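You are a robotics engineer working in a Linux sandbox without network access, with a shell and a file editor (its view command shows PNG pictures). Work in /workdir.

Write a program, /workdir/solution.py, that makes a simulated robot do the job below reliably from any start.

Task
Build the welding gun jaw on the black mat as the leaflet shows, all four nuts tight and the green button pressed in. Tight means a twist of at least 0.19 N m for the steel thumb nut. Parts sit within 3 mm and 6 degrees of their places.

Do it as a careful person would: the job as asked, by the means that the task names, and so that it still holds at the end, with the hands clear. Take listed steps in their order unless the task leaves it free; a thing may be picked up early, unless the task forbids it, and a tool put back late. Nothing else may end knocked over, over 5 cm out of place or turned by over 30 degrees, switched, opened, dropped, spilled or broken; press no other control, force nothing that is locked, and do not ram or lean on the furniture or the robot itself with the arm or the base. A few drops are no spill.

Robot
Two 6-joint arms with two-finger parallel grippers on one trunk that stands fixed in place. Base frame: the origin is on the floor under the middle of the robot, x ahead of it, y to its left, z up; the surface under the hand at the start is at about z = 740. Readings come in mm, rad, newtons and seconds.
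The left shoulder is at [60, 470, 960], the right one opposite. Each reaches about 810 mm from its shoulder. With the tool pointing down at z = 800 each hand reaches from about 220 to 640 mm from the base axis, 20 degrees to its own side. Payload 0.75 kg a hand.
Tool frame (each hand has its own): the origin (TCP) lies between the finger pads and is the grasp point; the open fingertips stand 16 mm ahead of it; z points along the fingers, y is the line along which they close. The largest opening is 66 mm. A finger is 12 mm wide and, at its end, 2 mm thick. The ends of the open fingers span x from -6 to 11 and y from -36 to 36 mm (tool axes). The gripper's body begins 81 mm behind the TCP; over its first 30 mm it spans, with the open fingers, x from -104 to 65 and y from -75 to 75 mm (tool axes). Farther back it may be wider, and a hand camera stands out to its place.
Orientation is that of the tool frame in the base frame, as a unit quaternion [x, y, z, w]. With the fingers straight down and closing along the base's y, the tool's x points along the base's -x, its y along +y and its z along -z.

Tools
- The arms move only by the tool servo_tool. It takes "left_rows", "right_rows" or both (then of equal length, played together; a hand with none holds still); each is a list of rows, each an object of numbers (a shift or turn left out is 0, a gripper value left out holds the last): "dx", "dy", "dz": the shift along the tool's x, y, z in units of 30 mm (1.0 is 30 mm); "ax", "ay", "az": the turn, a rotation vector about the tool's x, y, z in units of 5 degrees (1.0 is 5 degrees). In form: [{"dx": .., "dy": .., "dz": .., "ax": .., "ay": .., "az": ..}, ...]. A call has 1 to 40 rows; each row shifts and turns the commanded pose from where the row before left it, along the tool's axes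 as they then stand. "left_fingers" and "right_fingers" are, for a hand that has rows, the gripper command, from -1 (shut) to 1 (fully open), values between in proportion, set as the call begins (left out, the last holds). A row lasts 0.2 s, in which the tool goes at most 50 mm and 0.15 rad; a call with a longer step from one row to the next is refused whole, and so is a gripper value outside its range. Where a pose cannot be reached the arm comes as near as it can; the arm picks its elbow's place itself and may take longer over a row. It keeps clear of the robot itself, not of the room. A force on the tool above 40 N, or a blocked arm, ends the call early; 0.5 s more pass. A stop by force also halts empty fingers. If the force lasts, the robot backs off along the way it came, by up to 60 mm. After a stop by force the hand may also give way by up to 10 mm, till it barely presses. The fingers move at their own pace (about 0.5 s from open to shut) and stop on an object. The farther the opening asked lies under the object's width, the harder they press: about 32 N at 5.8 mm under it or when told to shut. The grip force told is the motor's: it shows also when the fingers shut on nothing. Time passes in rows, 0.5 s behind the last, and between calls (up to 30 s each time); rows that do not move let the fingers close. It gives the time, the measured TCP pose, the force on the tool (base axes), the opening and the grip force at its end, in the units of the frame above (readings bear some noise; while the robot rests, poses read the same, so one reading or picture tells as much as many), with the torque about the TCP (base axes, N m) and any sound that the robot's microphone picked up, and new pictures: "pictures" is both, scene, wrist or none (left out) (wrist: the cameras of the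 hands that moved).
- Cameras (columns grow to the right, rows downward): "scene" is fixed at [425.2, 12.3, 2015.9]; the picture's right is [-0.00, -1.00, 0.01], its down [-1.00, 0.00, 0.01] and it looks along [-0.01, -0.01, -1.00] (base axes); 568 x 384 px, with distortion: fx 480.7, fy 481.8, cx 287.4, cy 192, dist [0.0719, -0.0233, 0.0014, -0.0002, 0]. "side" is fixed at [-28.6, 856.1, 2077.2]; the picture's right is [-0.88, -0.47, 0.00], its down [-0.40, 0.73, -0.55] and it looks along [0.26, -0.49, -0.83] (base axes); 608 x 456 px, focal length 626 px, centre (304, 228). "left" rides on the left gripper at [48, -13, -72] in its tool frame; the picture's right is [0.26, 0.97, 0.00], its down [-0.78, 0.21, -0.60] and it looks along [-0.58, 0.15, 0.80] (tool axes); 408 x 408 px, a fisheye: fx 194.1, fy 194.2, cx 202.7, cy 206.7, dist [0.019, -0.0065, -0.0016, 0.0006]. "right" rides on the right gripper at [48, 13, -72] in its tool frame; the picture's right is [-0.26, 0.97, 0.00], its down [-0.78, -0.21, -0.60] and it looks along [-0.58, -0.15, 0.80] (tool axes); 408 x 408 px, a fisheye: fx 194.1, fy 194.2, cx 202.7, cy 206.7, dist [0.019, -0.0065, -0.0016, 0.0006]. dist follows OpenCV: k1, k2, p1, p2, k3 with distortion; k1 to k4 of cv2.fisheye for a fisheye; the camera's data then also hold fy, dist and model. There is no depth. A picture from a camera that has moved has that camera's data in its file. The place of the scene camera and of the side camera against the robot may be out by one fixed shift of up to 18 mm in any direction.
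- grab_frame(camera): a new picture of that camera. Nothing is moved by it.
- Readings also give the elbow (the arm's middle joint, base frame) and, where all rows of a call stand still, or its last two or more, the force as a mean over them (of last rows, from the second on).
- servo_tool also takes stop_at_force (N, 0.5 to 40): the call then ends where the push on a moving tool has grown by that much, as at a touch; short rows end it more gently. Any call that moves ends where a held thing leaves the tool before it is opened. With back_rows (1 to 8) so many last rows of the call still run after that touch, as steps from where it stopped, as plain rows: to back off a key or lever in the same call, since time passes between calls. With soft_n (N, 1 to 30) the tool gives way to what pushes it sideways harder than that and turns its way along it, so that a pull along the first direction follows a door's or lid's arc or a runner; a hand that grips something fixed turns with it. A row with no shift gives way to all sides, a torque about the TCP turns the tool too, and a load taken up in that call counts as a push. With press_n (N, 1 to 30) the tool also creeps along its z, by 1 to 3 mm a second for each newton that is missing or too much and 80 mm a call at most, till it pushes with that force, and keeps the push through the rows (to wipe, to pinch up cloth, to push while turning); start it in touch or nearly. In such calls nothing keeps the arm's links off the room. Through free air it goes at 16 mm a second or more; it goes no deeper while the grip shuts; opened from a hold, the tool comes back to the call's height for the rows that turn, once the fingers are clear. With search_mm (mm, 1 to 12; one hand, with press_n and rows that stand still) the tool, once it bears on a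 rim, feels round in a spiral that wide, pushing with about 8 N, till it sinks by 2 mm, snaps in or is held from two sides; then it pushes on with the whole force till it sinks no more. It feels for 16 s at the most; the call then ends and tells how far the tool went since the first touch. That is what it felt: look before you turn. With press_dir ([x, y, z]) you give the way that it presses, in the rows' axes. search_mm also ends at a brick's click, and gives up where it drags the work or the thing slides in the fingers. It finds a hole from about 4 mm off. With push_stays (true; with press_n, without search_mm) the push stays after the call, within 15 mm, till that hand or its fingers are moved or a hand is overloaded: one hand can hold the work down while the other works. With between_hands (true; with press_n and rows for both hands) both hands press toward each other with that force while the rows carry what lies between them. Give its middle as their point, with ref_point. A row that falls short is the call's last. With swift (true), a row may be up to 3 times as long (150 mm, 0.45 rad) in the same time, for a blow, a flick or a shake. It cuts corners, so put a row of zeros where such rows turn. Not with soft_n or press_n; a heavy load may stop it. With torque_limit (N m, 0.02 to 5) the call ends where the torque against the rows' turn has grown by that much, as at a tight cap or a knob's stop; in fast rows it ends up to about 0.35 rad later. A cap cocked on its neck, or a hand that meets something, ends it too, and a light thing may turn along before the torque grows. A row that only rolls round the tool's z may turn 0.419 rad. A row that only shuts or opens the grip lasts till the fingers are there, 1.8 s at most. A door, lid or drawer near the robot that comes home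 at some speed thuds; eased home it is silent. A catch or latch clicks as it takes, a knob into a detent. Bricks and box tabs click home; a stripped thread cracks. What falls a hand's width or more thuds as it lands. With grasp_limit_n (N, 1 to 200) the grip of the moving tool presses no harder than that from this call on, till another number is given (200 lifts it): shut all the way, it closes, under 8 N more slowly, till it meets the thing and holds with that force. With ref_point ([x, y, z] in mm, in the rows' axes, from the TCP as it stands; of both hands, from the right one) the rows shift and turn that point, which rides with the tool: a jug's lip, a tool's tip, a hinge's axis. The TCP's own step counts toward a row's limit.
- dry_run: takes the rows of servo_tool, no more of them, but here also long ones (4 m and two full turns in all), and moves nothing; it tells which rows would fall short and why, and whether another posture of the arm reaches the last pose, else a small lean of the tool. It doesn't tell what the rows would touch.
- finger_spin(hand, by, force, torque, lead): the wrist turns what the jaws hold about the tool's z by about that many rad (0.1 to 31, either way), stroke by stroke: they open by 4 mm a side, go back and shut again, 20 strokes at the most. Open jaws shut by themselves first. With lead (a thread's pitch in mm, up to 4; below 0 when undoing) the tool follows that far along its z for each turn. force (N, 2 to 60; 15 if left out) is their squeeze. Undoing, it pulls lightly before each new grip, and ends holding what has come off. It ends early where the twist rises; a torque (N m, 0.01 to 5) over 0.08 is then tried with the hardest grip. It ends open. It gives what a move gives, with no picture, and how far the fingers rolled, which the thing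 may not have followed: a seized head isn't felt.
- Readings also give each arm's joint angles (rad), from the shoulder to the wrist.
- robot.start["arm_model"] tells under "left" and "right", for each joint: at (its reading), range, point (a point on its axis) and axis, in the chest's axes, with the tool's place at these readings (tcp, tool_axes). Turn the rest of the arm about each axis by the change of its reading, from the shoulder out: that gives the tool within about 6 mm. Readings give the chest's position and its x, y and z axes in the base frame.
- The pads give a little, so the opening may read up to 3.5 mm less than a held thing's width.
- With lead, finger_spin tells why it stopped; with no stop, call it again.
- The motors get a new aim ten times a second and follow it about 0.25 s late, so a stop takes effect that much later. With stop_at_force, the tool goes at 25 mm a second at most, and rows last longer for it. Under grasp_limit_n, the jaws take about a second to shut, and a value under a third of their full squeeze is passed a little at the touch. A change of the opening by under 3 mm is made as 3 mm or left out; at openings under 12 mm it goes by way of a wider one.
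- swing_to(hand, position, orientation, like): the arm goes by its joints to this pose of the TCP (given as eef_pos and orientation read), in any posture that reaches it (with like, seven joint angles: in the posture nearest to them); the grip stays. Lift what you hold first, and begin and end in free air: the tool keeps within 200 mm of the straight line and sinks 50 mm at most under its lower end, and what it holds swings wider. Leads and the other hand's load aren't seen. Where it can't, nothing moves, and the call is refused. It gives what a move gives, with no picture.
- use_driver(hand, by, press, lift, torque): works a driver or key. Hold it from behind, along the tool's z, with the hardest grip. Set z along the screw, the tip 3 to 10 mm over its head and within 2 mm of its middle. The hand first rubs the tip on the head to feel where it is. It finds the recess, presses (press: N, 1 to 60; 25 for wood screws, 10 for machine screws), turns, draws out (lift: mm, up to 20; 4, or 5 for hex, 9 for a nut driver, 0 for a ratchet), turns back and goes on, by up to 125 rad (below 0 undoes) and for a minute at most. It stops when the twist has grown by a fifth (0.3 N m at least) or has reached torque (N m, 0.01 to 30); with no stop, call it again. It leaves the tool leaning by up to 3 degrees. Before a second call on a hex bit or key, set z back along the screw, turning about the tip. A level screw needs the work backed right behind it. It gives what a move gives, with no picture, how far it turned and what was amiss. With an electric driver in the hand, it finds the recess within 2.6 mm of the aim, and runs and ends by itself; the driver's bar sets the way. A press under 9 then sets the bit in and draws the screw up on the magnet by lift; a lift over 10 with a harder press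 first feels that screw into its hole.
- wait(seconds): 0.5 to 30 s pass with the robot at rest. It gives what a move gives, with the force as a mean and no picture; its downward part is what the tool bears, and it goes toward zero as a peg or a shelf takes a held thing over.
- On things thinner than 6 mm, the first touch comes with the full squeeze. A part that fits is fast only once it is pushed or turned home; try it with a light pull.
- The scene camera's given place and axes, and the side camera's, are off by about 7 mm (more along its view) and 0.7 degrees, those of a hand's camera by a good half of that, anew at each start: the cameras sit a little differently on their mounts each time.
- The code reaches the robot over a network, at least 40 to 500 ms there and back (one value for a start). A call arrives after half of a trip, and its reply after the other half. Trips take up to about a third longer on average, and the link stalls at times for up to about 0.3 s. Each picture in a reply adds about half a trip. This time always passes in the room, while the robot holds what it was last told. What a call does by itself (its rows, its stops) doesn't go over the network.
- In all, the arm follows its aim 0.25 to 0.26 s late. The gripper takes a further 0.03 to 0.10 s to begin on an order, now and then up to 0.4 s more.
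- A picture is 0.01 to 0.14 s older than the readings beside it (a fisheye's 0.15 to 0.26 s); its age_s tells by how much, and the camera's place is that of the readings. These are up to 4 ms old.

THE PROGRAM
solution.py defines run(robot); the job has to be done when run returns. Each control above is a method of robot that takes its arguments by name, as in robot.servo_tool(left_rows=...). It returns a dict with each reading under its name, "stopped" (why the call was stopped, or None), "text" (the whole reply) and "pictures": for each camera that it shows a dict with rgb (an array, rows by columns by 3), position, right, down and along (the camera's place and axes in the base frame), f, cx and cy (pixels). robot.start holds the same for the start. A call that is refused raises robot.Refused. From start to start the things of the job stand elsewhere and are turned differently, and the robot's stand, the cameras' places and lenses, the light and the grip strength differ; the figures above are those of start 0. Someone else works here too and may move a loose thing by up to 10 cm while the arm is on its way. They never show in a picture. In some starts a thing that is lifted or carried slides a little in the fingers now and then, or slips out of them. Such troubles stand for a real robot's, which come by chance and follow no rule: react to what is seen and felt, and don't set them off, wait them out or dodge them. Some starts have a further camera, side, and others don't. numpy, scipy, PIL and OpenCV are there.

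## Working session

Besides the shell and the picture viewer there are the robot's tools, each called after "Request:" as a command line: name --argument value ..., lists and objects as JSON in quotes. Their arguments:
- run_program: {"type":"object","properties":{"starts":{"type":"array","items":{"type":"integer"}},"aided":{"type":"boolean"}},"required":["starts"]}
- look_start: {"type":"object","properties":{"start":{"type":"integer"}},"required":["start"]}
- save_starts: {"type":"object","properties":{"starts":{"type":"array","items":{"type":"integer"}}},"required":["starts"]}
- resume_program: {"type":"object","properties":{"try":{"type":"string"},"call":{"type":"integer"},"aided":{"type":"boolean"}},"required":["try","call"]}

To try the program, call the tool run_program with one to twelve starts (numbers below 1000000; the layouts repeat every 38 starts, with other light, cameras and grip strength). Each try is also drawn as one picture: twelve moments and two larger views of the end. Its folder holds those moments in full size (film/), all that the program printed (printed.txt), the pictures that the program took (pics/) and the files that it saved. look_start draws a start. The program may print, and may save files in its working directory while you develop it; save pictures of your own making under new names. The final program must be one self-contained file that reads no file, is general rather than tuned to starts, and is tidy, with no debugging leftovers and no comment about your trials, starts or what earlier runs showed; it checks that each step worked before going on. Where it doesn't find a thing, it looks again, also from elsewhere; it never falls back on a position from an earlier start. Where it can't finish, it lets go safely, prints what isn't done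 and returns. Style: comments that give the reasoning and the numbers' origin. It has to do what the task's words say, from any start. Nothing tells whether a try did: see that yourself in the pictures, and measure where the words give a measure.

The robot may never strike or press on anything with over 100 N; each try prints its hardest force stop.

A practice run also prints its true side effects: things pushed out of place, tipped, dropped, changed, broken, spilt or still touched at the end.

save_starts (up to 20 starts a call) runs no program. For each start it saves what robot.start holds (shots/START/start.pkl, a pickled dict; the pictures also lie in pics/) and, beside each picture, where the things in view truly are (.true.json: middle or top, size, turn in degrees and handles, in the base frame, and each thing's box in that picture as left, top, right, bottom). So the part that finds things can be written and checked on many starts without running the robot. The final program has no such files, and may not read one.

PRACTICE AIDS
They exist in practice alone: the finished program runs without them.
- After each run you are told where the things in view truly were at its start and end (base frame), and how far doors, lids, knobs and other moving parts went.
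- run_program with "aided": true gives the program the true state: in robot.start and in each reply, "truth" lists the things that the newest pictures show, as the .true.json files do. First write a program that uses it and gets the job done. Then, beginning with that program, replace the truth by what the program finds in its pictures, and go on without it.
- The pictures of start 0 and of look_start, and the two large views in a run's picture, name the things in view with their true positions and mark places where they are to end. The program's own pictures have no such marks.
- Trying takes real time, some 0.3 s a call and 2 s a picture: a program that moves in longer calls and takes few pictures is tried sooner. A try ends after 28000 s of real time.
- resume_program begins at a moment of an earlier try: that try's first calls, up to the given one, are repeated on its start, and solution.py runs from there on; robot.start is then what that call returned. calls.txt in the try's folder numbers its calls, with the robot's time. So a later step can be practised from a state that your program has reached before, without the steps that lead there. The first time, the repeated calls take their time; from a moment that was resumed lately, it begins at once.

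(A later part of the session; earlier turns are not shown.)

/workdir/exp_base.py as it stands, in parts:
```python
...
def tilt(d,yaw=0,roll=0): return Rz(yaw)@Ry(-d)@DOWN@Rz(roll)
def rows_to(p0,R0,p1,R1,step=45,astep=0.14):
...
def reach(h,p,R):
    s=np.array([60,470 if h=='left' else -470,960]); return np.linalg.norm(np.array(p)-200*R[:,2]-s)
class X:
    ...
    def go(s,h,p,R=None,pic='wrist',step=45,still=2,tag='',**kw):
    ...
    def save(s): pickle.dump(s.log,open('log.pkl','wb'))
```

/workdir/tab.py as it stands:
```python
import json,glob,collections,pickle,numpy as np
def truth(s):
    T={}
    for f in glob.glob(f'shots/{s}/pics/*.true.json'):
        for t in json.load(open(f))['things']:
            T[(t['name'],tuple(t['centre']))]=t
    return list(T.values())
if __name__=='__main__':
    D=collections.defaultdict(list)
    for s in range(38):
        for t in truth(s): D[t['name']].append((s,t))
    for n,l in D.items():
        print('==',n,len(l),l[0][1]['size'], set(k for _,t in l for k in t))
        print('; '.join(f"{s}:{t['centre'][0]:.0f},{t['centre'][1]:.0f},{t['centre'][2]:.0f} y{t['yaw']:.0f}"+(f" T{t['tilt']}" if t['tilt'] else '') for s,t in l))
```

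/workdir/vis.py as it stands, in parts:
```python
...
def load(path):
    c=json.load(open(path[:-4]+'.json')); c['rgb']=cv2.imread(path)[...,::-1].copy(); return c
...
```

View /workdir/v/a.png

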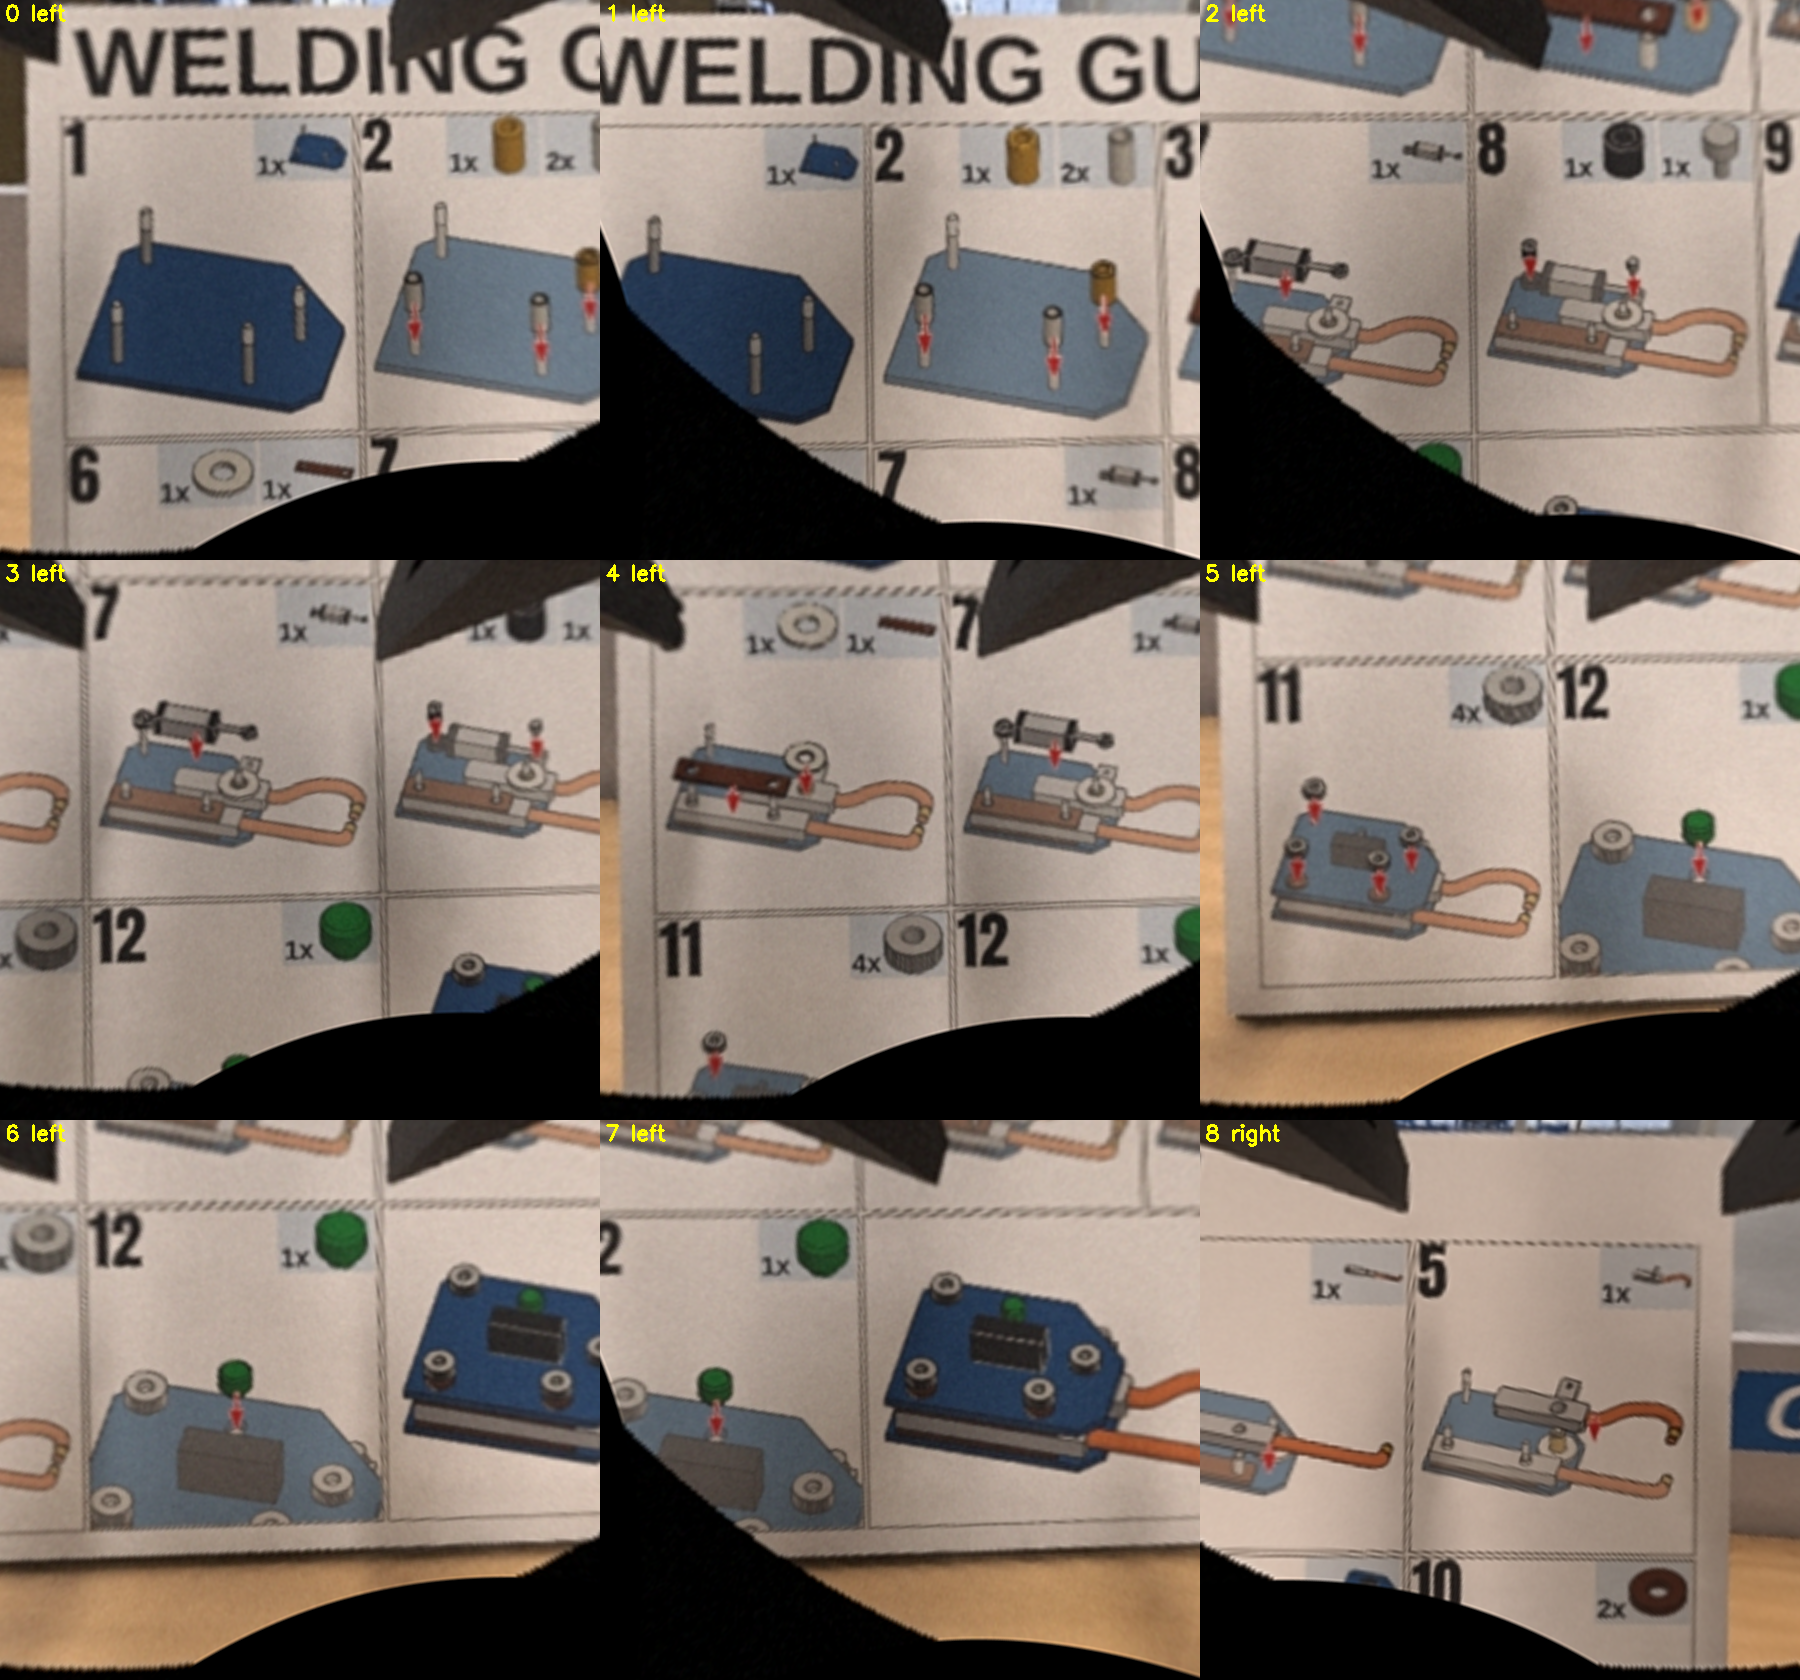

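View /workdir/v/b.png

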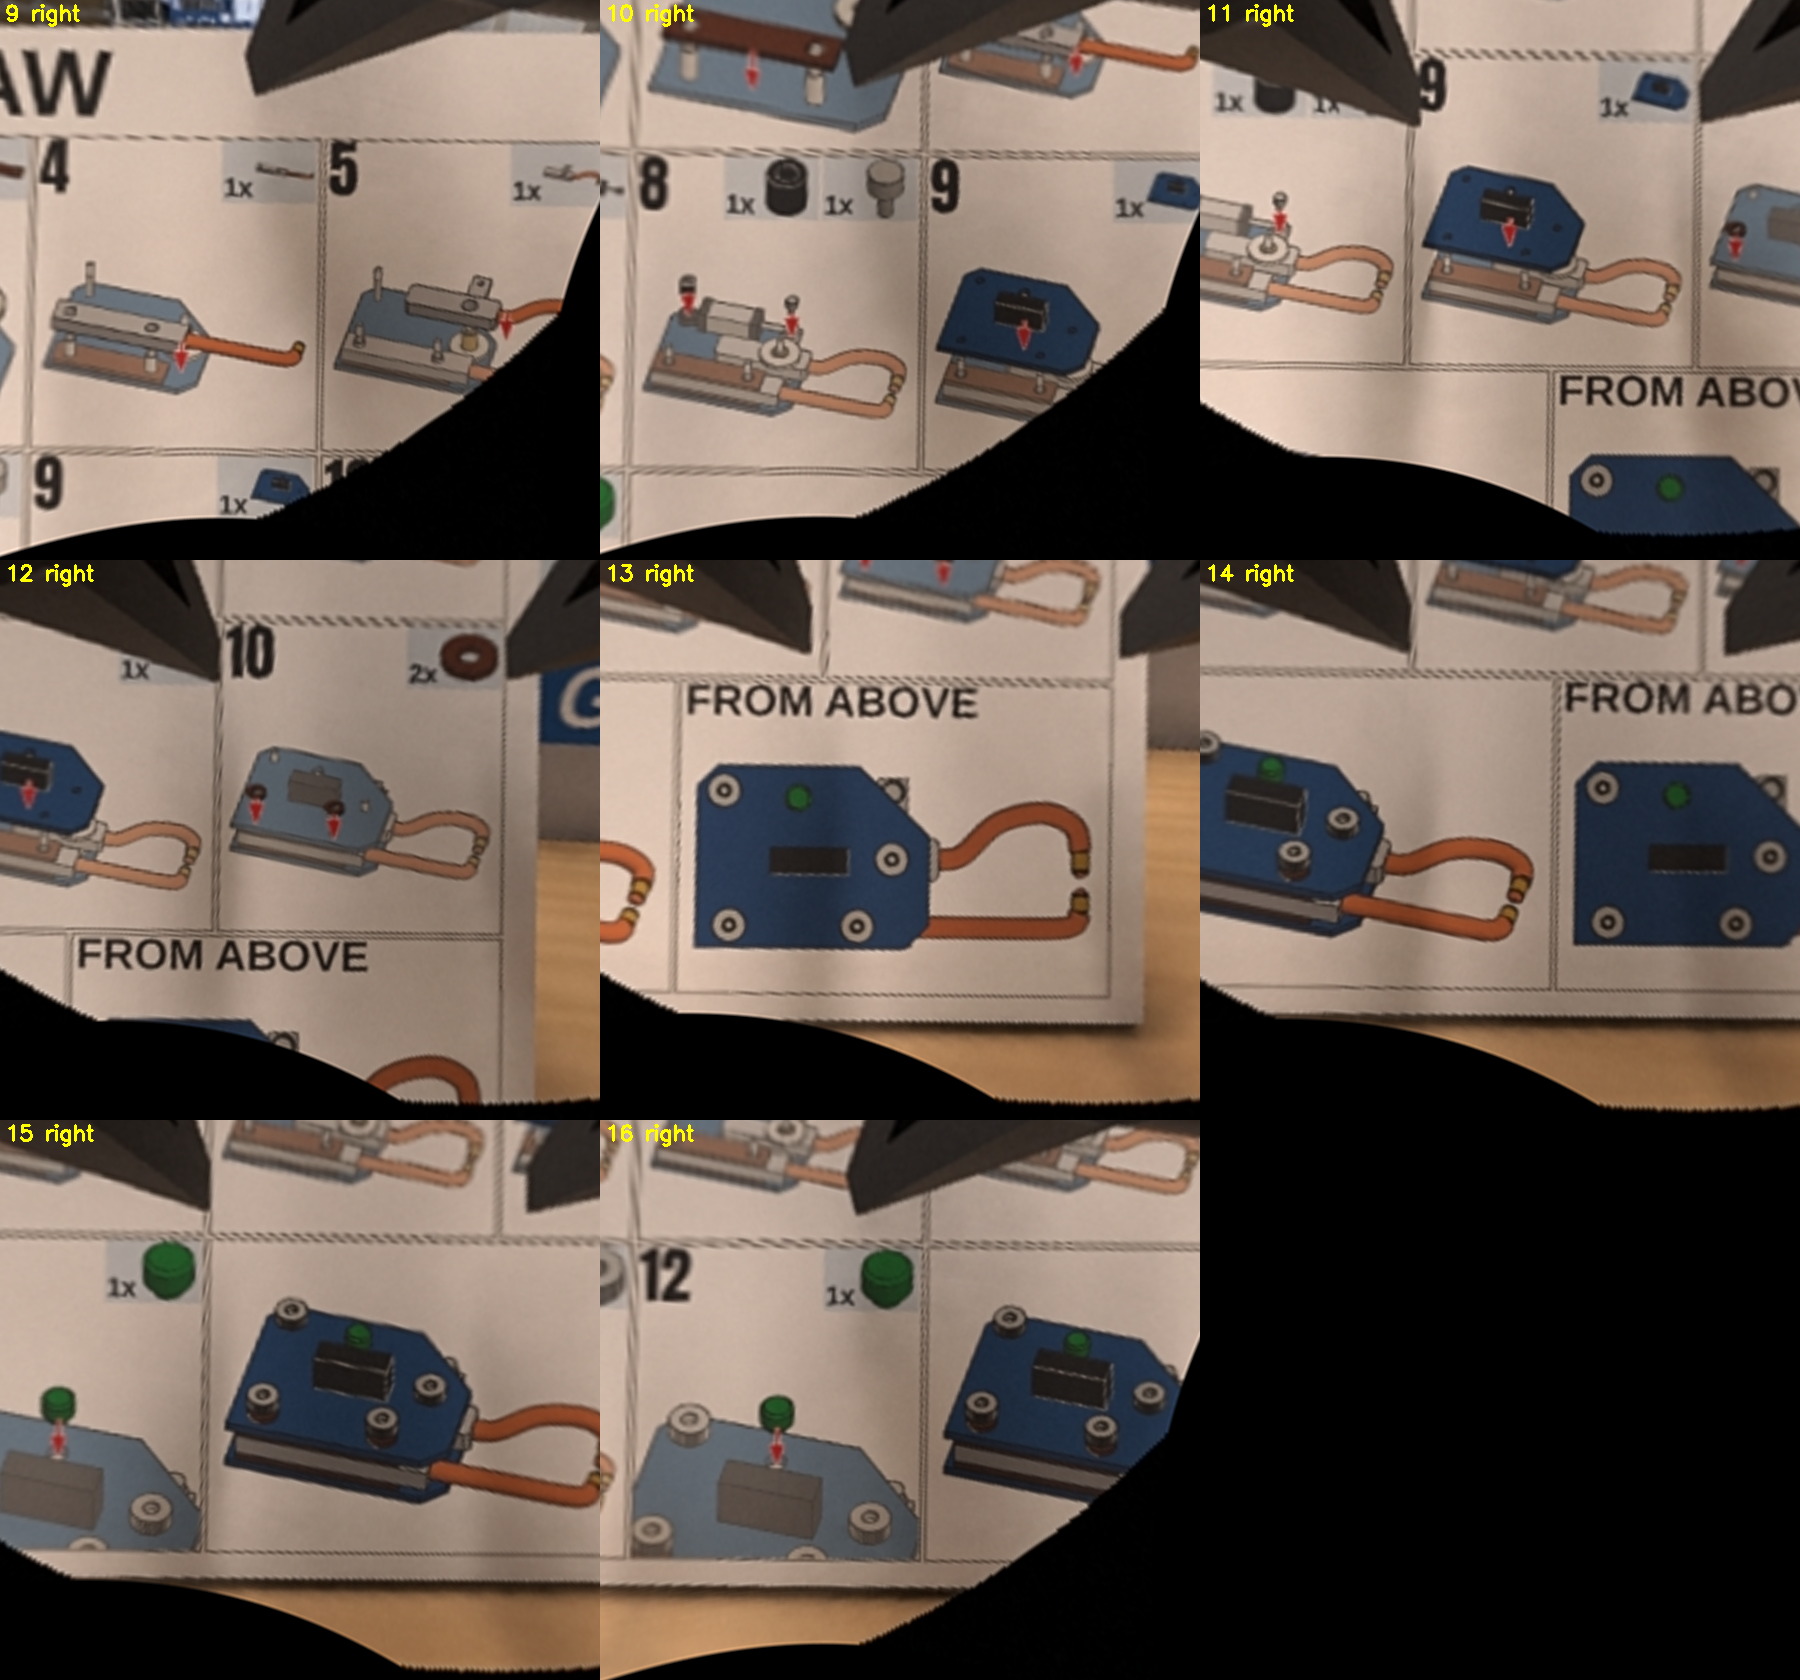

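```bash
cd /workdir
cat > kin.py <<'E'
import numpy as np
from scipy.spatial.transform import Rotation as Rot
UP=np.hypot(300,59.55);PHI=np.arctan2(59.55,300);FORE=300.;HAND=199.8
def rz(a):c,s=np.cos(a),np.sin(a);return np.array([[c,-s,0],[s,c,0],[0,0,1.]])
def ry(a):c,s=np.cos(a),np.sin(a);return np.array([[c,0,s],[0,1,0],[-s,0,c]])
def six(h,q7):
    s=-1 if h=='left' else 1
    return np.array([s*q7[0],q7[1],q7[3],s*q7[4],q7[5],s*q7[6]])
def fk(h,q,full=False):
    S=np.array([60,470. if h=='left' else -470.,960])
    R1=rz(q[0]);R2=R1@ry(q[1]);E=S+R2@np.array([59.55,0,300]);R3=R2@ry(q[2]);W=E+R3[:,2]*FORE
    R4=R3@rz(q[3]);R5=R4@ry(q[4]);R=R5@rz(q[5]);p=W+R[:,2]*HAND
    if full: return p,R,[S,S,E,W,W,W],[R1[:,2],R1[:,1],R2[:,1],R3[:,2],R4[:,1],R5[:,2]]
    return p,R
def ik(h,p,R):
    S=np.array([60,470. if h=='left' else -470.,960]);w=p-R[:,2]*HAND-S
    d=np.linalg.norm(w);q0=np.arctan2(w[1],w[0])
    b=np.arccos(np.clip((d*d-UP*UP-FORE*FORE)/(2*UP*FORE),-1,1))
    q1=np.arctan2(np.hypot(w[0],w[1]),w[2])-np.arctan2(FORE*np.sin(b),UP+FORE*np.cos(b))-PHI;q2=b+PHI
    M=(rz(q0)@ry(q1+q2)).T@R
    return np.array([q0,q1,q2,np.arctan2(M[1,2],M[0,2]),np.arccos(np.clip(M[2,2],-1,1)),np.arctan2(M[2,1],-M[2,0])])
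E
python3 - <<'E'
from kin import *
import pickle
np.set_printoptions(precision=2,suppress=True,linewidth=150)
L=pickle.load(open('runs/004_start20/log.pkl','rb'))
prev={}
for r in L:
    h,p,R=r['cmd'];q=six(h,r[h+'_joint angles']);pp,RR=fk(h,q)
    qc=ik(h,p,R)
    print(h[0],'fkerr',pp-r[h+'_eef_pos'],'dq',np.degrees(q-qc),'move',np.round(np.degrees(q-prev.get(h,q))), 'q',np.round(np.degrees(q)))
    prev[h]=q
E
```

```text
r fkerr [-0.12  0.33 -0.24] dq [-0.27 -0.22 -0.14  0.92 -0.02 -0.27] move [0. 0. 0. 0. 0. 0.] q [  3.  -3. 104.   1.  78.   3.]
l fkerr [ 0.29  0.18 -0.39] dq [-0.14 -0.48  0.64 -0.42  0.19  0.52] move [0. 0. 0. 0. 0. 0.] q [-43.  28.  70.  57.  50. -74.]
l fkerr [-0.12 -0.02 -0.23] dq [-0.07 -0.17  0.05 -0.55  0.37  0.48] move [  7.  17. -22.  -6.  -3.  10.] q [-36.  46.  48.  51.  47. -64.]
l fkerr [ 0.29 -0.31  0.82] dq [-0.08 -0.21 -0.08 -0.28  0.44  0.16] move [  2.   3.  -7. -36. -17.  46.] q [-34.  49.  42.  15.  30. -18.]
l fkerr [-0.27 -0.13  0.25] dq [ 0.18  0.   -0.35 -0.87  0.43  1.01] move [ -9.  11.  -6.  17.  -1. -20.] q [-43.  60.  36.  32.  30. -37.]
l fkerr [ 0.21  0.04 -0.46] dq [ 0.02  2.36 -0.33 -0.13  0.2   0.17] move [ -2.  -2.   8.  27.  21. -40.] q [-45.  58.  43.  59.  51. -77.]
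l fkerr [-0.02  0.42 -0.44] dq [-0.2   2.35 -0.85 -0.77  0.46  0.67] move [  5. -14.  26.  10. -10. -12.] q [-40.  45.  69.  69.  41. -90.]
l fkerr [-0.04 -0.07 -0.29] dq [ 0.26 -0.41 -0.5  -0.6  -0.21  0.62] move [ -3.  -0.  13.  16.  -1. -24.] q [ -43.   44.   82.   85.   40. -113.]
l fkerr [ 0.14  0.25 -0.28] dq [ 0.11 -0.44  0.5  -0.13  0.1   0.12] move [ -5.  11. -21. -13.   7.  14.] q [-48.  55.  61.  72.  47. -99.]
l fkerr [-0.28 -0.04 -0.55] dq [-0.19 -0.25  0.15 -0.64  0.62  0.55] move [  2.   2.  -5.  -5. -27.  22.] q [-46.  57.  57.  67.  20. -77.]
l fkerr [-0.12 -0.45  0.09] dq [-0.02  1.77 -0.46 -0.13 -0.04 -0.13] move [ -2. -30.  31.   2.  28. -18.] q [-48.  27.  87.  69.  48. -95.]
l fkerr [-0.19  0.05 -0.35] dq [-0.01  0.87  0.26 -0.57  0.21  0.16] move [ 45. -28.  17. -70.  30.  92.] q [ -3.  -1. 105.  -1.  78.  -3.]
r fkerr [-0.2   0.38 -0.53] dq [-0.2  -0.61  0.9   0.77  0.03 -0.52] move [ 33.  28. -30. -51. -43.  59.] q [ 36.  26.  75. -50.  35.  62.]
r fkerr [-0.36  0.65  0.45] dq [ 0.01 -0.38  0.42  0.92 -0.19 -0.5 ] move [ -4.  20. -27.  11.   1. -14.] q [ 32.  46.  47. -40.  36.  48.]
r fkerr [-0.12  0.05  0.92] dq [ 0.03  0.22 -0.84 -0.03  0.76  0.29] move [ -2.   8. -15.  48.  -2. -57.] q [30. 54. 33.  8. 34. -9.]
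r fkerr [ 0.14 -0.51 -0.16] dq [-0.04 -0.19 -1.01  0.14  0.92 -0.2 ] move [  9.   2.  11. -18. -13.  20.] q [ 39.  56.  43. -10.  21.  12.]
r fkerr [ 0.1  -0.19 -0.97] dq [-0.21  2.36 -0.97  1.58 -0.07 -1.46] move [  2.  -2.   9. -47.  15.  60.] q [ 41.  54.  52. -57.  36.  71.]
r fkerr [ 0.31 -0.09  0.65] dq [ 0.07  1.83 -0.58  1.71  0.15 -1.33] move [ -7. -10.  19. -10. -10.  10.] q [ 34.  43.  71. -67.  27.  81.]
r fkerr [-0.14 -0.07  0.03] dq [-0.13  0.06 -0.83  1.34 -0.64 -0.99] move [  2.  -0.  14. -32.   0.  37.] q [ 36.  43.  86. -99.  27. 118.]
r fkerr [-0.16  0.06 -0.45] dq [-0.18 -0.45  0.35  0.7  -0.43 -0.42] move [  7.   7. -15.  18.   6. -16.] q [ 44.  50.  71. -81.  33. 102.]
r fkerr [ 0.25 -0.33  0.02] dq [-0.15 -0.71  0.71  0.43 -0.1  -0.04] move [  6.  12. -25.  17.  10. -17.] q [ 50.  62.  46. -65.  42.  84.]
r fkerr [-0.18 -0.04 -0.84] dq [ 0.18 -0.01 -0.38  0.82  1.09 -0.61] move [ -2.   5. -10.  32. -21. -46.] q [ 48.  68.  36. -33.  21.  38.]
```

```bash
cd /workdir; cat exp_base.py kin.py > solution.py; cat >> solution.py <<'E'
import time
def run(robot):
    x=X(robot);t0=time.time()
    import builtins
    for h,p,R in (('left',[420,300,900],tilt(0,0)),('left',[560,100,880],tilt(25,-37)),('right',[330,-300,880],tilt(0,0))):
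        r=robot.swing_to(hand=h,position=p,orientation=list(Rot.from_matrix(R).as_quat()))
        if h=='left' and p[0]==420: print(r['text'])
        x.P[h]=(np.array(p,float),R);x.log.append(dict(r,cmd=(h,)+x.P[h],tag='swing'))
        q0=ik(h,np.array(p,float),R)
        seq=list(np.arange(0,4,.33))+list(np.arange(4,-4,-.33))+list(np.arange(-4,1,.33))
        for a in seq:
            pp,RR=fk(h,q0+np.radians(a)*np.array([1,1,-1,1,1,1]))
            rows=rows_to(*x.P[h],pp,RR)
            r=robot.servo_tool(**{h+'_rows':rows});x.P[h]=(pp,RR);x.log.append(dict(r,cmd=(h,pp,RR),tag='step'))
        for k in range(3):
            r=robot.wait(seconds=3);x.log.append(dict(r,cmd=(h,pp,RR),tag='wait'))
        if p[0]==560: x.go('left',[400,450,1000],tilt(0),pic='none')
    print('real',time.time()-t0)
    x.save()
E
```

```text
(no output)
```

Request:
run_program --starts '[20]'

```text
start 20: the program ran to its end; ended at 216 s after 175 calls; force stops 0; side effects: none; picture: runs/005_start20/film.png
truly, at the start (base frame, mm): brown insulating strip middle [226.0, -273.0, 755.0], turned -106.0 degrees; white insulating sleeve middle [279.0, 286.0, 755.0], turned -119.0 degrees; white thrust washer middle [480.0, 387.0, 769.0], turned -90.0 degrees; brown insulating washer middle [480.0, 237.0, 768.0], turned -90.0 degrees; brown insulating strip middle [282.0, -289.0, 755.0], turned -106.0 degrees; white insulating sleeve middle [299.0, 436.0, 755.0], turned -7.0 degrees; white thrust washer middle [480.0, 312.0, 769.0], turned -90.0 degrees; brown insulating washer middle [425.0, 237.0, 768.0], turned -90.0 degrees; straight copper arm middle [258.0, -46.0, 749.0], turned -90.0 degrees; brass pivot bush middle [204.0, 187.0, 755.0],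 turned -133.0 degrees; hooked copper arm middle [230.0, 307.0, 749.0], turned -90.0 degrees; small air cylinder middle [410.0, -259.0, 754.0], turned -172.0 degrees; steel link pin middle [612.0, 260.0, 751.0], turned 177.0 degrees; black spacer middle [441.0, 443.0, 749.0], turned -78.0 degrees; blue handle plate middle [504.0, -394.0, 760.0], turned -17.0 degrees; green trigger button middle [395.0, 486.0, 749.0], turned 76.0 degrees
truly, at the end (base frame, mm): brown insulating strip middle [226.0, -273.0, 755.0], turned -106.0 degrees; white insulating sleeve middle [279.0, 286.0, 755.0], turned -119.0 degrees; white thrust washer middle [480.0, 387.0, 769.0], turned -90.0 degrees; brown insulating washer middle [480.0, 237.0, 768.0], turned -90.0 degrees; brown insulating strip middle [282.0, -289.0, 755.0], turned -106.0 degrees; white insulating sleeve middle [299.0, 436.0, 755.0], turned -7.0 degrees; white thrust washer middle [480.0, 312.0, 769.0], turned -90.0 degrees; brown insulating washer middle [425.0, 237.0, 768.0], turned -90.0 degrees; straight copper arm middle [258.0, -46.0, 749.0], turned -90.0 degrees; brass pivot bush middle [204.0, 187.0, 755.0], turned -133.0 degrees; hooked copper arm middle [230.0, 307.0, 749.0], turned -90.0 degrees; small air cylinder middle [410.0, -259.0, 754.0], turned -172.0 degrees; steel link pin middle [612.0, 260.0, 751.0], turned 177.0 degrees; black spacer middle [441.0, 443.0, 749.0], turned -78.0 degrees; blue handle plate middle [504.0, -394.0, 760.0], turned -17.0 degrees; green trigger button middle [395.0, 486.0, 749.0], turned 76.0 degrees
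time: 1.3
left_eef_pos: [419.8, 298.8, 900.9]
left_orientation: [-0.002, 1.0, 0.0, -0.002]
left_force: [0.8, 0.0, 1.5]
left_wrist_torque: [0.03, 0.08, 0.02]
left_width: 65.9
left_grip_force: 0.1
left_joint angles: [0.443, 0.248, 0.0, 1.791, 0.002, 1.105, 0.445]
left_elbow: [178.8, 414.0, 1236.1]
right_eef_pos: [324.6, -142.3, 1062.9]
right_orientation: [-0.001, 1.0, -0.006, -0.003]
right_force: [-1.5, -2.4, -2.0]
right_wrist_torque: [0.15, -0.07, 0.02]
right_width: 65.9
right_grip_force: 0.1
right_joint angles: [0.894, 0.223, 0.0, 1.269, -0.003, 1.662, 0.89]
right_elbow: [138.0, -373.1, 1239.1]
chest position: [0.2, -0.1, 960.1]
chest axes: [[1.0, 0.0, 0.0], [0.0, 1.0, 0.0], [0.0, 0.0, 1.0]]
GO  left [ 400.  450. 1000.] err [  1.8  -2.4 -11.3] [-0.11  1.49 -0.11] F [4.9, -0.2, 0.5] w 65.9 None 145.0
real 108.65550661087036
```

```bash
cd /workdir; cat > t2.py <<'E'
from kin import *
import pickle,sys
np.set_printoptions(precision=2,suppress=True,linewidth=170)
L=pickle.load(open(sys.argv[1]+'/log.pkl','rb'))
for i,r in enumerate(L):
    h,p,R=r['cmd'];q=six(h,r[h+'_joint angles'])
    qc=ik(h,p,R)
    if r['tag']=='swing': q0=qc;print(np.degrees(q0))
    if r['tag']!='step' or i%2==0: print(r['tag'][:2],r['time'],'%.2f'%np.degrees(qc-q0)[0],'dq',np.degrees(q-qc),r[h+'_force'])
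E
python3 t2.py runs/005_start20
```

```text
[-25.28  14.14 102.95   0.    62.92 -25.28]
sw 1.3 0.00 dq [-0.1   0.07 -0.33 -0.11  0.39 -0.22] [0.8, 0.0, 1.5]
st 3.4 0.33 dq [ 0.02  0.03  0.29 -0.44 -0.17  0.37] [-0.9, -0.6, 1.8]
st 5.8 0.99 dq [-0.12  0.17  0.72 -0.19 -0.08  0.11] [-4.7, 1.6, -0.8]
st 7.9 1.65 dq [-0.15  0.2   0.58 -0.27  0.   -0.09] [-5.3, 2.1, -1.0]
st 10.0 2.31 dq [-0.01  0.23  0.78 -0.3  -0.26  0.05] [-5.3, 2.8, 0.0]
st 12.2 2.97 dq [-0.09  0.08  0.92 -0.39 -0.29  0.19] [-4.1, 1.8, -0.4]
st 14.3 3.63 dq [-0.07  0.11  0.67 -0.42 -0.14  0.22] [-4.4, 2.7, -0.6]
st 16.5 4.00 dq [-0.15  0.26  0.58 -0.39  0.   -0.15] [-4.8, 2.2, -0.4]
st 18.6 3.34 dq [ 0.22  0.92 -0.08  0.16  0.03  0.34] [2.8, -1.2, 0.4]
st 20.9 2.68 dq [ 0.31  1.58 -0.34  0.01  0.52  0.31] [4.2, -0.9, 0.2]
st 23.0 2.02 dq [ 0.05  2.24 -0.14  0.27  0.26 -0.06] [4.7, -1.5, 0.0]
st 25.1 1.36 dq [ 0.14  2.21 -0.06  0.24  0.12  0.31] [5.5, -2.5, -0.9]
st 27.2 0.70 dq [ 0.06  2.35 -0.37  0.27  0.27  0.28] [5.5, -2.2, -0.2]
st 29.6 0.04 dq [ 0.14  2.33 -0.23  0.13  0.24  0.26] [5.5, -2.1, -0.6]
st 31.6 -0.62 dq [ 0.17  2.3  -0.15  0.1   0.21  0.17] [5.7, -2.9, -1.1]
st 33.7 -1.28 dq [-0.03  2.27 -0.23  0.31  0.24 -0.26] [5.1, -1.7, -0.1]
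st 35.8 -1.94 dq [ 0.23  2.3  -0.26  0.16  0.33  0.4 ] [5.1, -3.0, -0.8]
st 38.0 -2.60 dq [ 0.26  2.27 -0.24  0.08  0.36  0.26] [5.0, -2.3, -0.5]
st 40.1 -3.26 dq [ 0.23  2.3  -0.38  0.05  0.44  0.46] [5.1, -2.3, -0.6]
st 42.2 -3.92 dq [ 0.09  2.16 -0.18  0.14  0.42  0.38] [5.2, -2.7, -0.2]
st 44.3 -3.67 dq [-0.04  1.85  0.07 -0.11  0.05  0.07] [2.9, -1.8, 0.0]
st 46.5 -3.01 dq [-0.13  1.19  0.73  0.03 -0.44  0.1 ] [-2.3, 0.9, -2.2]
st 48.6 -2.35 dq [-0.16  0.53  0.93 -0.17 -0.29 -0.28] [-3.6, 2.2, -1.4]
st 50.7 -1.69 dq [ 0.1   0.05  0.85 -0.43 -0.32 -0.02] [-5.1, 1.9, -0.8]
st 52.8 -1.03 dq [-0.11  0.07  0.93 -0.29 -0.3  -0.11] [-4.4, 1.7, -0.3]
st 54.9 -0.37 dq [-0.14  0.16  0.79 -0.32 -0.15 -0.08] [-4.0, 2.2, -0.3]
st 57.1 0.29 dq [ 0.01  0.07  0.76 -0.4  -0.18 -0.11] [-4.9, 1.8, -1.0]
st 59.2 0.95 dq [-0.08  0.21  0.91 -0.38 -0.39  0.03] [-5.3, 1.8, -0.2]
wa 63.0 0.95 dq [ 0.03  0.21  0.62 -0.26 -0.16  0.03] [-3.9, 1.0, 0.4]
wa 66.9 0.95 dq [ 0.03  0.33  0.51 -0.26 -0.04  0.03] [-3.1, 1.4, 0.7]
wa 70.7 0.95 dq [ 0.03  0.33  0.39 -0.15 -0.04  0.03] [-2.5, 1.2, 1.3]
[-36.42  42.92  62.16  -0.32  49.92   0.73]
sw 72.5 0.00 dq [ 0.21  0.05  1.27 -0.08  0.15 -0.04] [-6.8, 5.0, 0.7]
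st 74.7 0.33 dq [-0.    0.35  0.85 -0.41 -0.06  0.32] [-7.0, 4.8, -0.2]
st 76.8 0.99 dq [-0.15  0.26  0.94 -0.16 -0.2   0.06] [-4.5, 2.8, -0.3]
st 78.9 1.65 dq [-0.23  0.35  0.8   0.04  0.11 -0.09] [-6.7, 5.6, -0.3]
st 81.1 2.31 dq [-0.21  0.38  0.83  0.19  0.08 -0.12] [-6.6, 2.8, 0.1]
st 83.2 2.97 dq [-0.06  0.23  1.09 -0.36 -0.18 -0.2 ] [-7.2, 4.7, 0.0]
st 85.4 3.63 dq [-0.21  0.43  0.66  0.01  0.13 -0.06] [-8.1, 5.5, -0.7]
st 87.5 4.00 dq [-0.18  0.58  0.57 -0.3   0.39 -0.03] [-8.3, 4.2, -0.2]
st 89.7 3.34 dq [ 0.2   1.24 -0.03  0.07  0.14  0.46] [4.1, -2.1, 0.6]
st 91.7 2.68 dq [ 0.23  1.78 -0.18  0.16  0.4   0.2 ] [1.1, -1.2, -0.2]
st 93.9 2.02 dq [ 0.2   2.44 -0.26  0.02  0.54  0.35] [6.2, -4.0, -0.5]
st 96.0 1.36 dq [0.17 2.82 0.28 0.16 0.11 0.03] [7.6, -4.8, -1.3]
st 98.1 0.70 dq [ 0.2   3.19 -0.15  0.13  0.6   0.18] [3.8, -2.7, -1.8]
st 100.2 0.04 dq [0.17 2.93 0.16 0.16 0.11 0.44] [6.2, -5.5, -0.6]
st 102.3 -0.62 dq [ 0.26  3.19 -0.38  0.02  0.72  0.06] [7.2, -4.2, -1.1]
st 104.4 -1.28 dq [ 0.12  2.93 -0.24  0.22  0.58  0.15] [7.2, -6.2, -0.4]
st 106.5 -1.94 dq [ 0.15  3.14 -0.5   0.08  0.83  0.52] [7.5, -4.4, -0.8]
st 108.8 -2.60 dq [ 0.12  2.99 -0.24  0.23  0.58  0.15] [7.7, -4.8, -0.4]
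st 110.9 -3.26 dq [ 0.09  2.97 -0.22  0.26  0.44 -0.16] [7.7, -5.4, -2.6]
st 113.0 -3.92 dq [ 0.12  3.   -0.19  0.23  0.41  0.21] [7.2, -6.6, -0.9]
st 115.1 -3.67 dq [-0.19  2.63  0.18 -0.02  0.04 -0.04] [4.4, -3.3, -1.4]
st 117.3 -3.01 dq [-0.16  1.91  0.84  0.23 -0.22 -0.12] [0.1, -0.5, -1.2]
st 119.4 -2.35 dq [-0.25  1.25  0.98 -0.02 -0.25 -0.27] [-3.6, 2.7, -1.3]
st 121.5 -1.69 dq [-0.1   0.59  1.07 -0.11 -0.22 -0.24] [-3.4, 1.3, -0.3]
st 123.6 -1.03 dq [-0.13  0.33  0.93 -0.26 -0.19 -0.27] [-6.4, 4.8, -0.6]
st 125.8 -0.37 dq [ 0.01  0.25  0.96 -0.4  -0.28  0.16] [-4.9, 3.1, 1.3]
st 128.1 0.29 dq [-0.08  0.28  0.93 -0.14 -0.14 -0.1 ] [-7.5, 5.0, 0.7]
st 130.2 0.95 dq [-0.22  0.3   0.79  0.17  0.01 -0.47] [-6.8, 5.8, -0.2]
wa 134.1 0.95 dq [-0.22  0.42  0.61  0.17  0.01 -0.47] [-5.2, 4.7, -0.1]
wa 137.9 0.95 dq [-0.22  0.53  0.5   0.17  0.01 -0.47] [-4.7, 1.3, 0.7]
wa 141.8 0.95 dq [-0.22  0.53  0.39  0.17  0.12 -0.47] [-3.1, 1.9, 0.3]
 145.0 33.06 dq [-0.24  1.79  0.14 -0.17 -0.42 -0.13] [4.9, -0.2, 0.5]
[ 32.2    3.23 122.77   0.    53.99  32.2 ]
sw 147.0 0.00 dq [ 0.12  1.75 -0.27  0.11  0.32  0.  ] [3.9, 2.7, -0.9]
st 148.1 0.00 dq [ 0.12  1.69 -0.05  0.11  0.21  0.  ] [4.4, 3.2, -1.4]
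st 150.2 0.66 dq [ 0.03  1.03  0.61 -0.37 -0.17 -0.08] [-1.3, -1.4, -0.3]
st 152.3 1.32 dq [ 0.    0.37  0.93 -0.35 -0.42 -0.11] [-2.4, -2.3, -1.9]
st 154.4 1.98 dq [-0.08 -0.11  1.02 -0.38 -0.45 -0.2 ] [-4.2, -2.8, -0.5]
st 156.6 2.64 dq [-0.11  0.14  0.76 -0.06 -0.31 -0.23] [-3.1, -2.0, -1.0]
st 158.7 3.30 dq [-0.32 -0.06  1.02 -0.09 -0.4  -0.37] [-3.2, -2.8, -0.4]
st 160.8 3.96 dq [-0.06  0.03  0.88 -0.35 -0.26  0.17] [-3.2, -2.4, -0.7]
st 162.9 3.67 dq [ 0.12  0.37  0.47 -0.06  0.03  0.23] [-0.6, -1.3, 0.9]
st 165.2 3.01 dq [-0.08  1.03 -0.19  0.2   0.29 -0.08] [1.8, 1.8, 1.4]
st 167.3 2.35 dq [-0.17  1.64 -0.33  0.34  0.55 -0.23] [4.0, 2.6, -0.5]
st 169.4 1.69 dq [ 0.09  1.78 -0.3   0.32  0.41 -0.08] [4.7, 2.6, -0.2]
st 171.4 1.03 dq [-0.11  1.75 -0.16  0.46  0.38 -0.22] [4.0, 2.6, -0.6]
st 173.6 0.37 dq [ 0.15  1.78 -0.31  0.2   0.53  0.15] [3.7, 3.7, -1.5]
st 175.7 -0.29 dq [ 0.18  1.87 -0.28  0.    0.38  0.12] [4.3, 2.8, -0.4]
st 177.8 -0.95 dq [ 0.04  1.84 -0.25  0.38  0.47  0.04] [3.5, 3.0, -1.2]
st 179.9 -1.61 dq [ 0.12  1.99 -0.4   0.29  0.5   0.24] [3.8, 2.9, -0.3]
st 182.0 -2.27 dq [ 0.1   1.84 -0.25  0.26  0.3   0.15] [4.2, 3.0, -0.6]
st 184.2 -2.93 dq [ 0.13  1.87 -0.4   0.35  0.45  0.24] [3.5, 2.1, -0.7]
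st 186.3 -3.59 dq [ 0.39  1.73 -0.37 -0.13  0.42  0.39] [4.6, 2.5, 0.0]
st 188.4 -4.00 dq [ 0.11  1.68 -0.26  0.28  0.2  -0.12] [3.5, 1.2, -0.5]
st 190.5 -3.34 dq [ 0.14  0.91  0.51 -0.38 -0.23  0.14] [-1.0, -1.2, -1.9]
st 192.6 -2.68 dq [-0.12  0.25  0.94 -0.13 -0.43 -0.29] [-2.5, -2.0, -1.8]
st 194.9 -2.02 dq [-0.15  0.1   0.68 -0.1  -0.18 -0.27] [-3.9, -3.5, -0.9]
st 197.0 -1.36 dq [-0.13  0.02  0.89 -0.13 -0.21 -0.13] [-3.4, -3.2, -0.2]
st 199.2 -0.70 dq [-0.21 -0.13  1.03 -0.1  -0.47 -0.27] [-3.1, -2.6, -0.9]
st 201.3 -0.04 dq [-0.07 -0.1   1.   -0.25 -0.44 -0.13] [-4.0, -2.2, -0.7]
st 203.4 0.62 dq [ 0.07 -0.07  0.86 -0.45 -0.3  -0.04] [-3.2, -3.2, 0.3]
wa 208.3 0.95 dq [-0.26 -0.06  0.9  -0.15 -0.46 -0.26] [-2.5, -2.2, 0.4]
wa 212.1 0.95 dq [-0.14 -0.    0.79 -0.15 -0.46 -0.26] [-1.6, -1.0, 0.2]
wa 216.2 0.95 dq [-0.14 -0.    0.68 -0.15 -0.34 -0.26] [-1.3, -1.8, 0.4]
```

```bash
cd /workdir; cat exp_base.py kin.py > solution.py; cat >> solution.py <<'E'
import time
def run(robot):
    x=X(robot);t0=time.time()
    T={}
    for t in robot.start['truth']: T.setdefault(t['name'],[]).append(np.array(t['centre']))
    w=max(T['white thrust washer'],key=lambda c:c[1])
    base=np.array([w[0]-80,w[1]-320,750]);tray=np.array([w[0]-70,w[1]-80,760])
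    def view(h,c,hgt,tl,roll,tag):
        S=np.array([60,470. if h=='left' else -470.])
        az=np.degrees(np.arctan2(*(c[:2]-S)[::-1]))
        for t in range(tl,60,5):
            R=tilt(t,az,roll)
            p=c-R[:,2]*hgt-R[:,0]*25
            if reach(h,p,R)<590: break
        if p[0]<250: p[0]=250
        if np.linalg.norm(p-x.P[h][0])>130:
            q=x.P[h][0].copy();q[2]=max(q[2],900); x.go(h,q,pic='none',still=0)
        x.go(h,p,R,tag=tag)
    x.go('right',[400,-480,1000],tilt(0),pic='none')
    h='left'
    for hg,tl,ro in ((220,0,0),(150,0,45),(150,0,-45),(110,0,-90),(110,20,0),(100,40,0),(110,0,60)): view(h,base,hg,tl,ro,'base')
    for hg,tl,ro in ((200,0,0),(110,0,50),(110,0,-60),(90,40,0)): view(h,tray,hg,tl,ro,'tray')
    view(h,np.array([w[0]-10,w[1]-150,768]),50,45,0,'bwash');view(h,w,50,45,0,'wwash')
    for n in ('hooked copper arm','brass pivot bush','steel link pin','black spacer','green trigger button','white insulating sleeve'):
        if n not in T: continue
        c=T[n][0]
        if c[0]<270: continue
        view(h,c,60,0,0,n); view(h,c,55,35 if c[0]>400 else 10,0,n)
        if n[0]=='h': view(h,c,110,0,60,n);view(h,c,110,0,-60,n)
    x.go('left',[400,480,1000],tilt(0),pic='none')
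    h='right'
    for hg,tl,ro in ((220,0,0),(130,0,45),(130,0,-45),(100,40,0)): view(h,base,hg,tl,ro,'base')
    for n in ('straight copper arm','small air cylinder','blue handle plate','brown insulating strip'):
        c=T[n][-1]
        view(h,c,120,0,0,n); view(h,c,75,0,60,n); view(h,c,75,0,-60,n);view(h,c,70,40 if c[0]>400 else 10,0,n)
    print('real',time.time()-t0)
    x.save()
E
```

```text
(no output)
```

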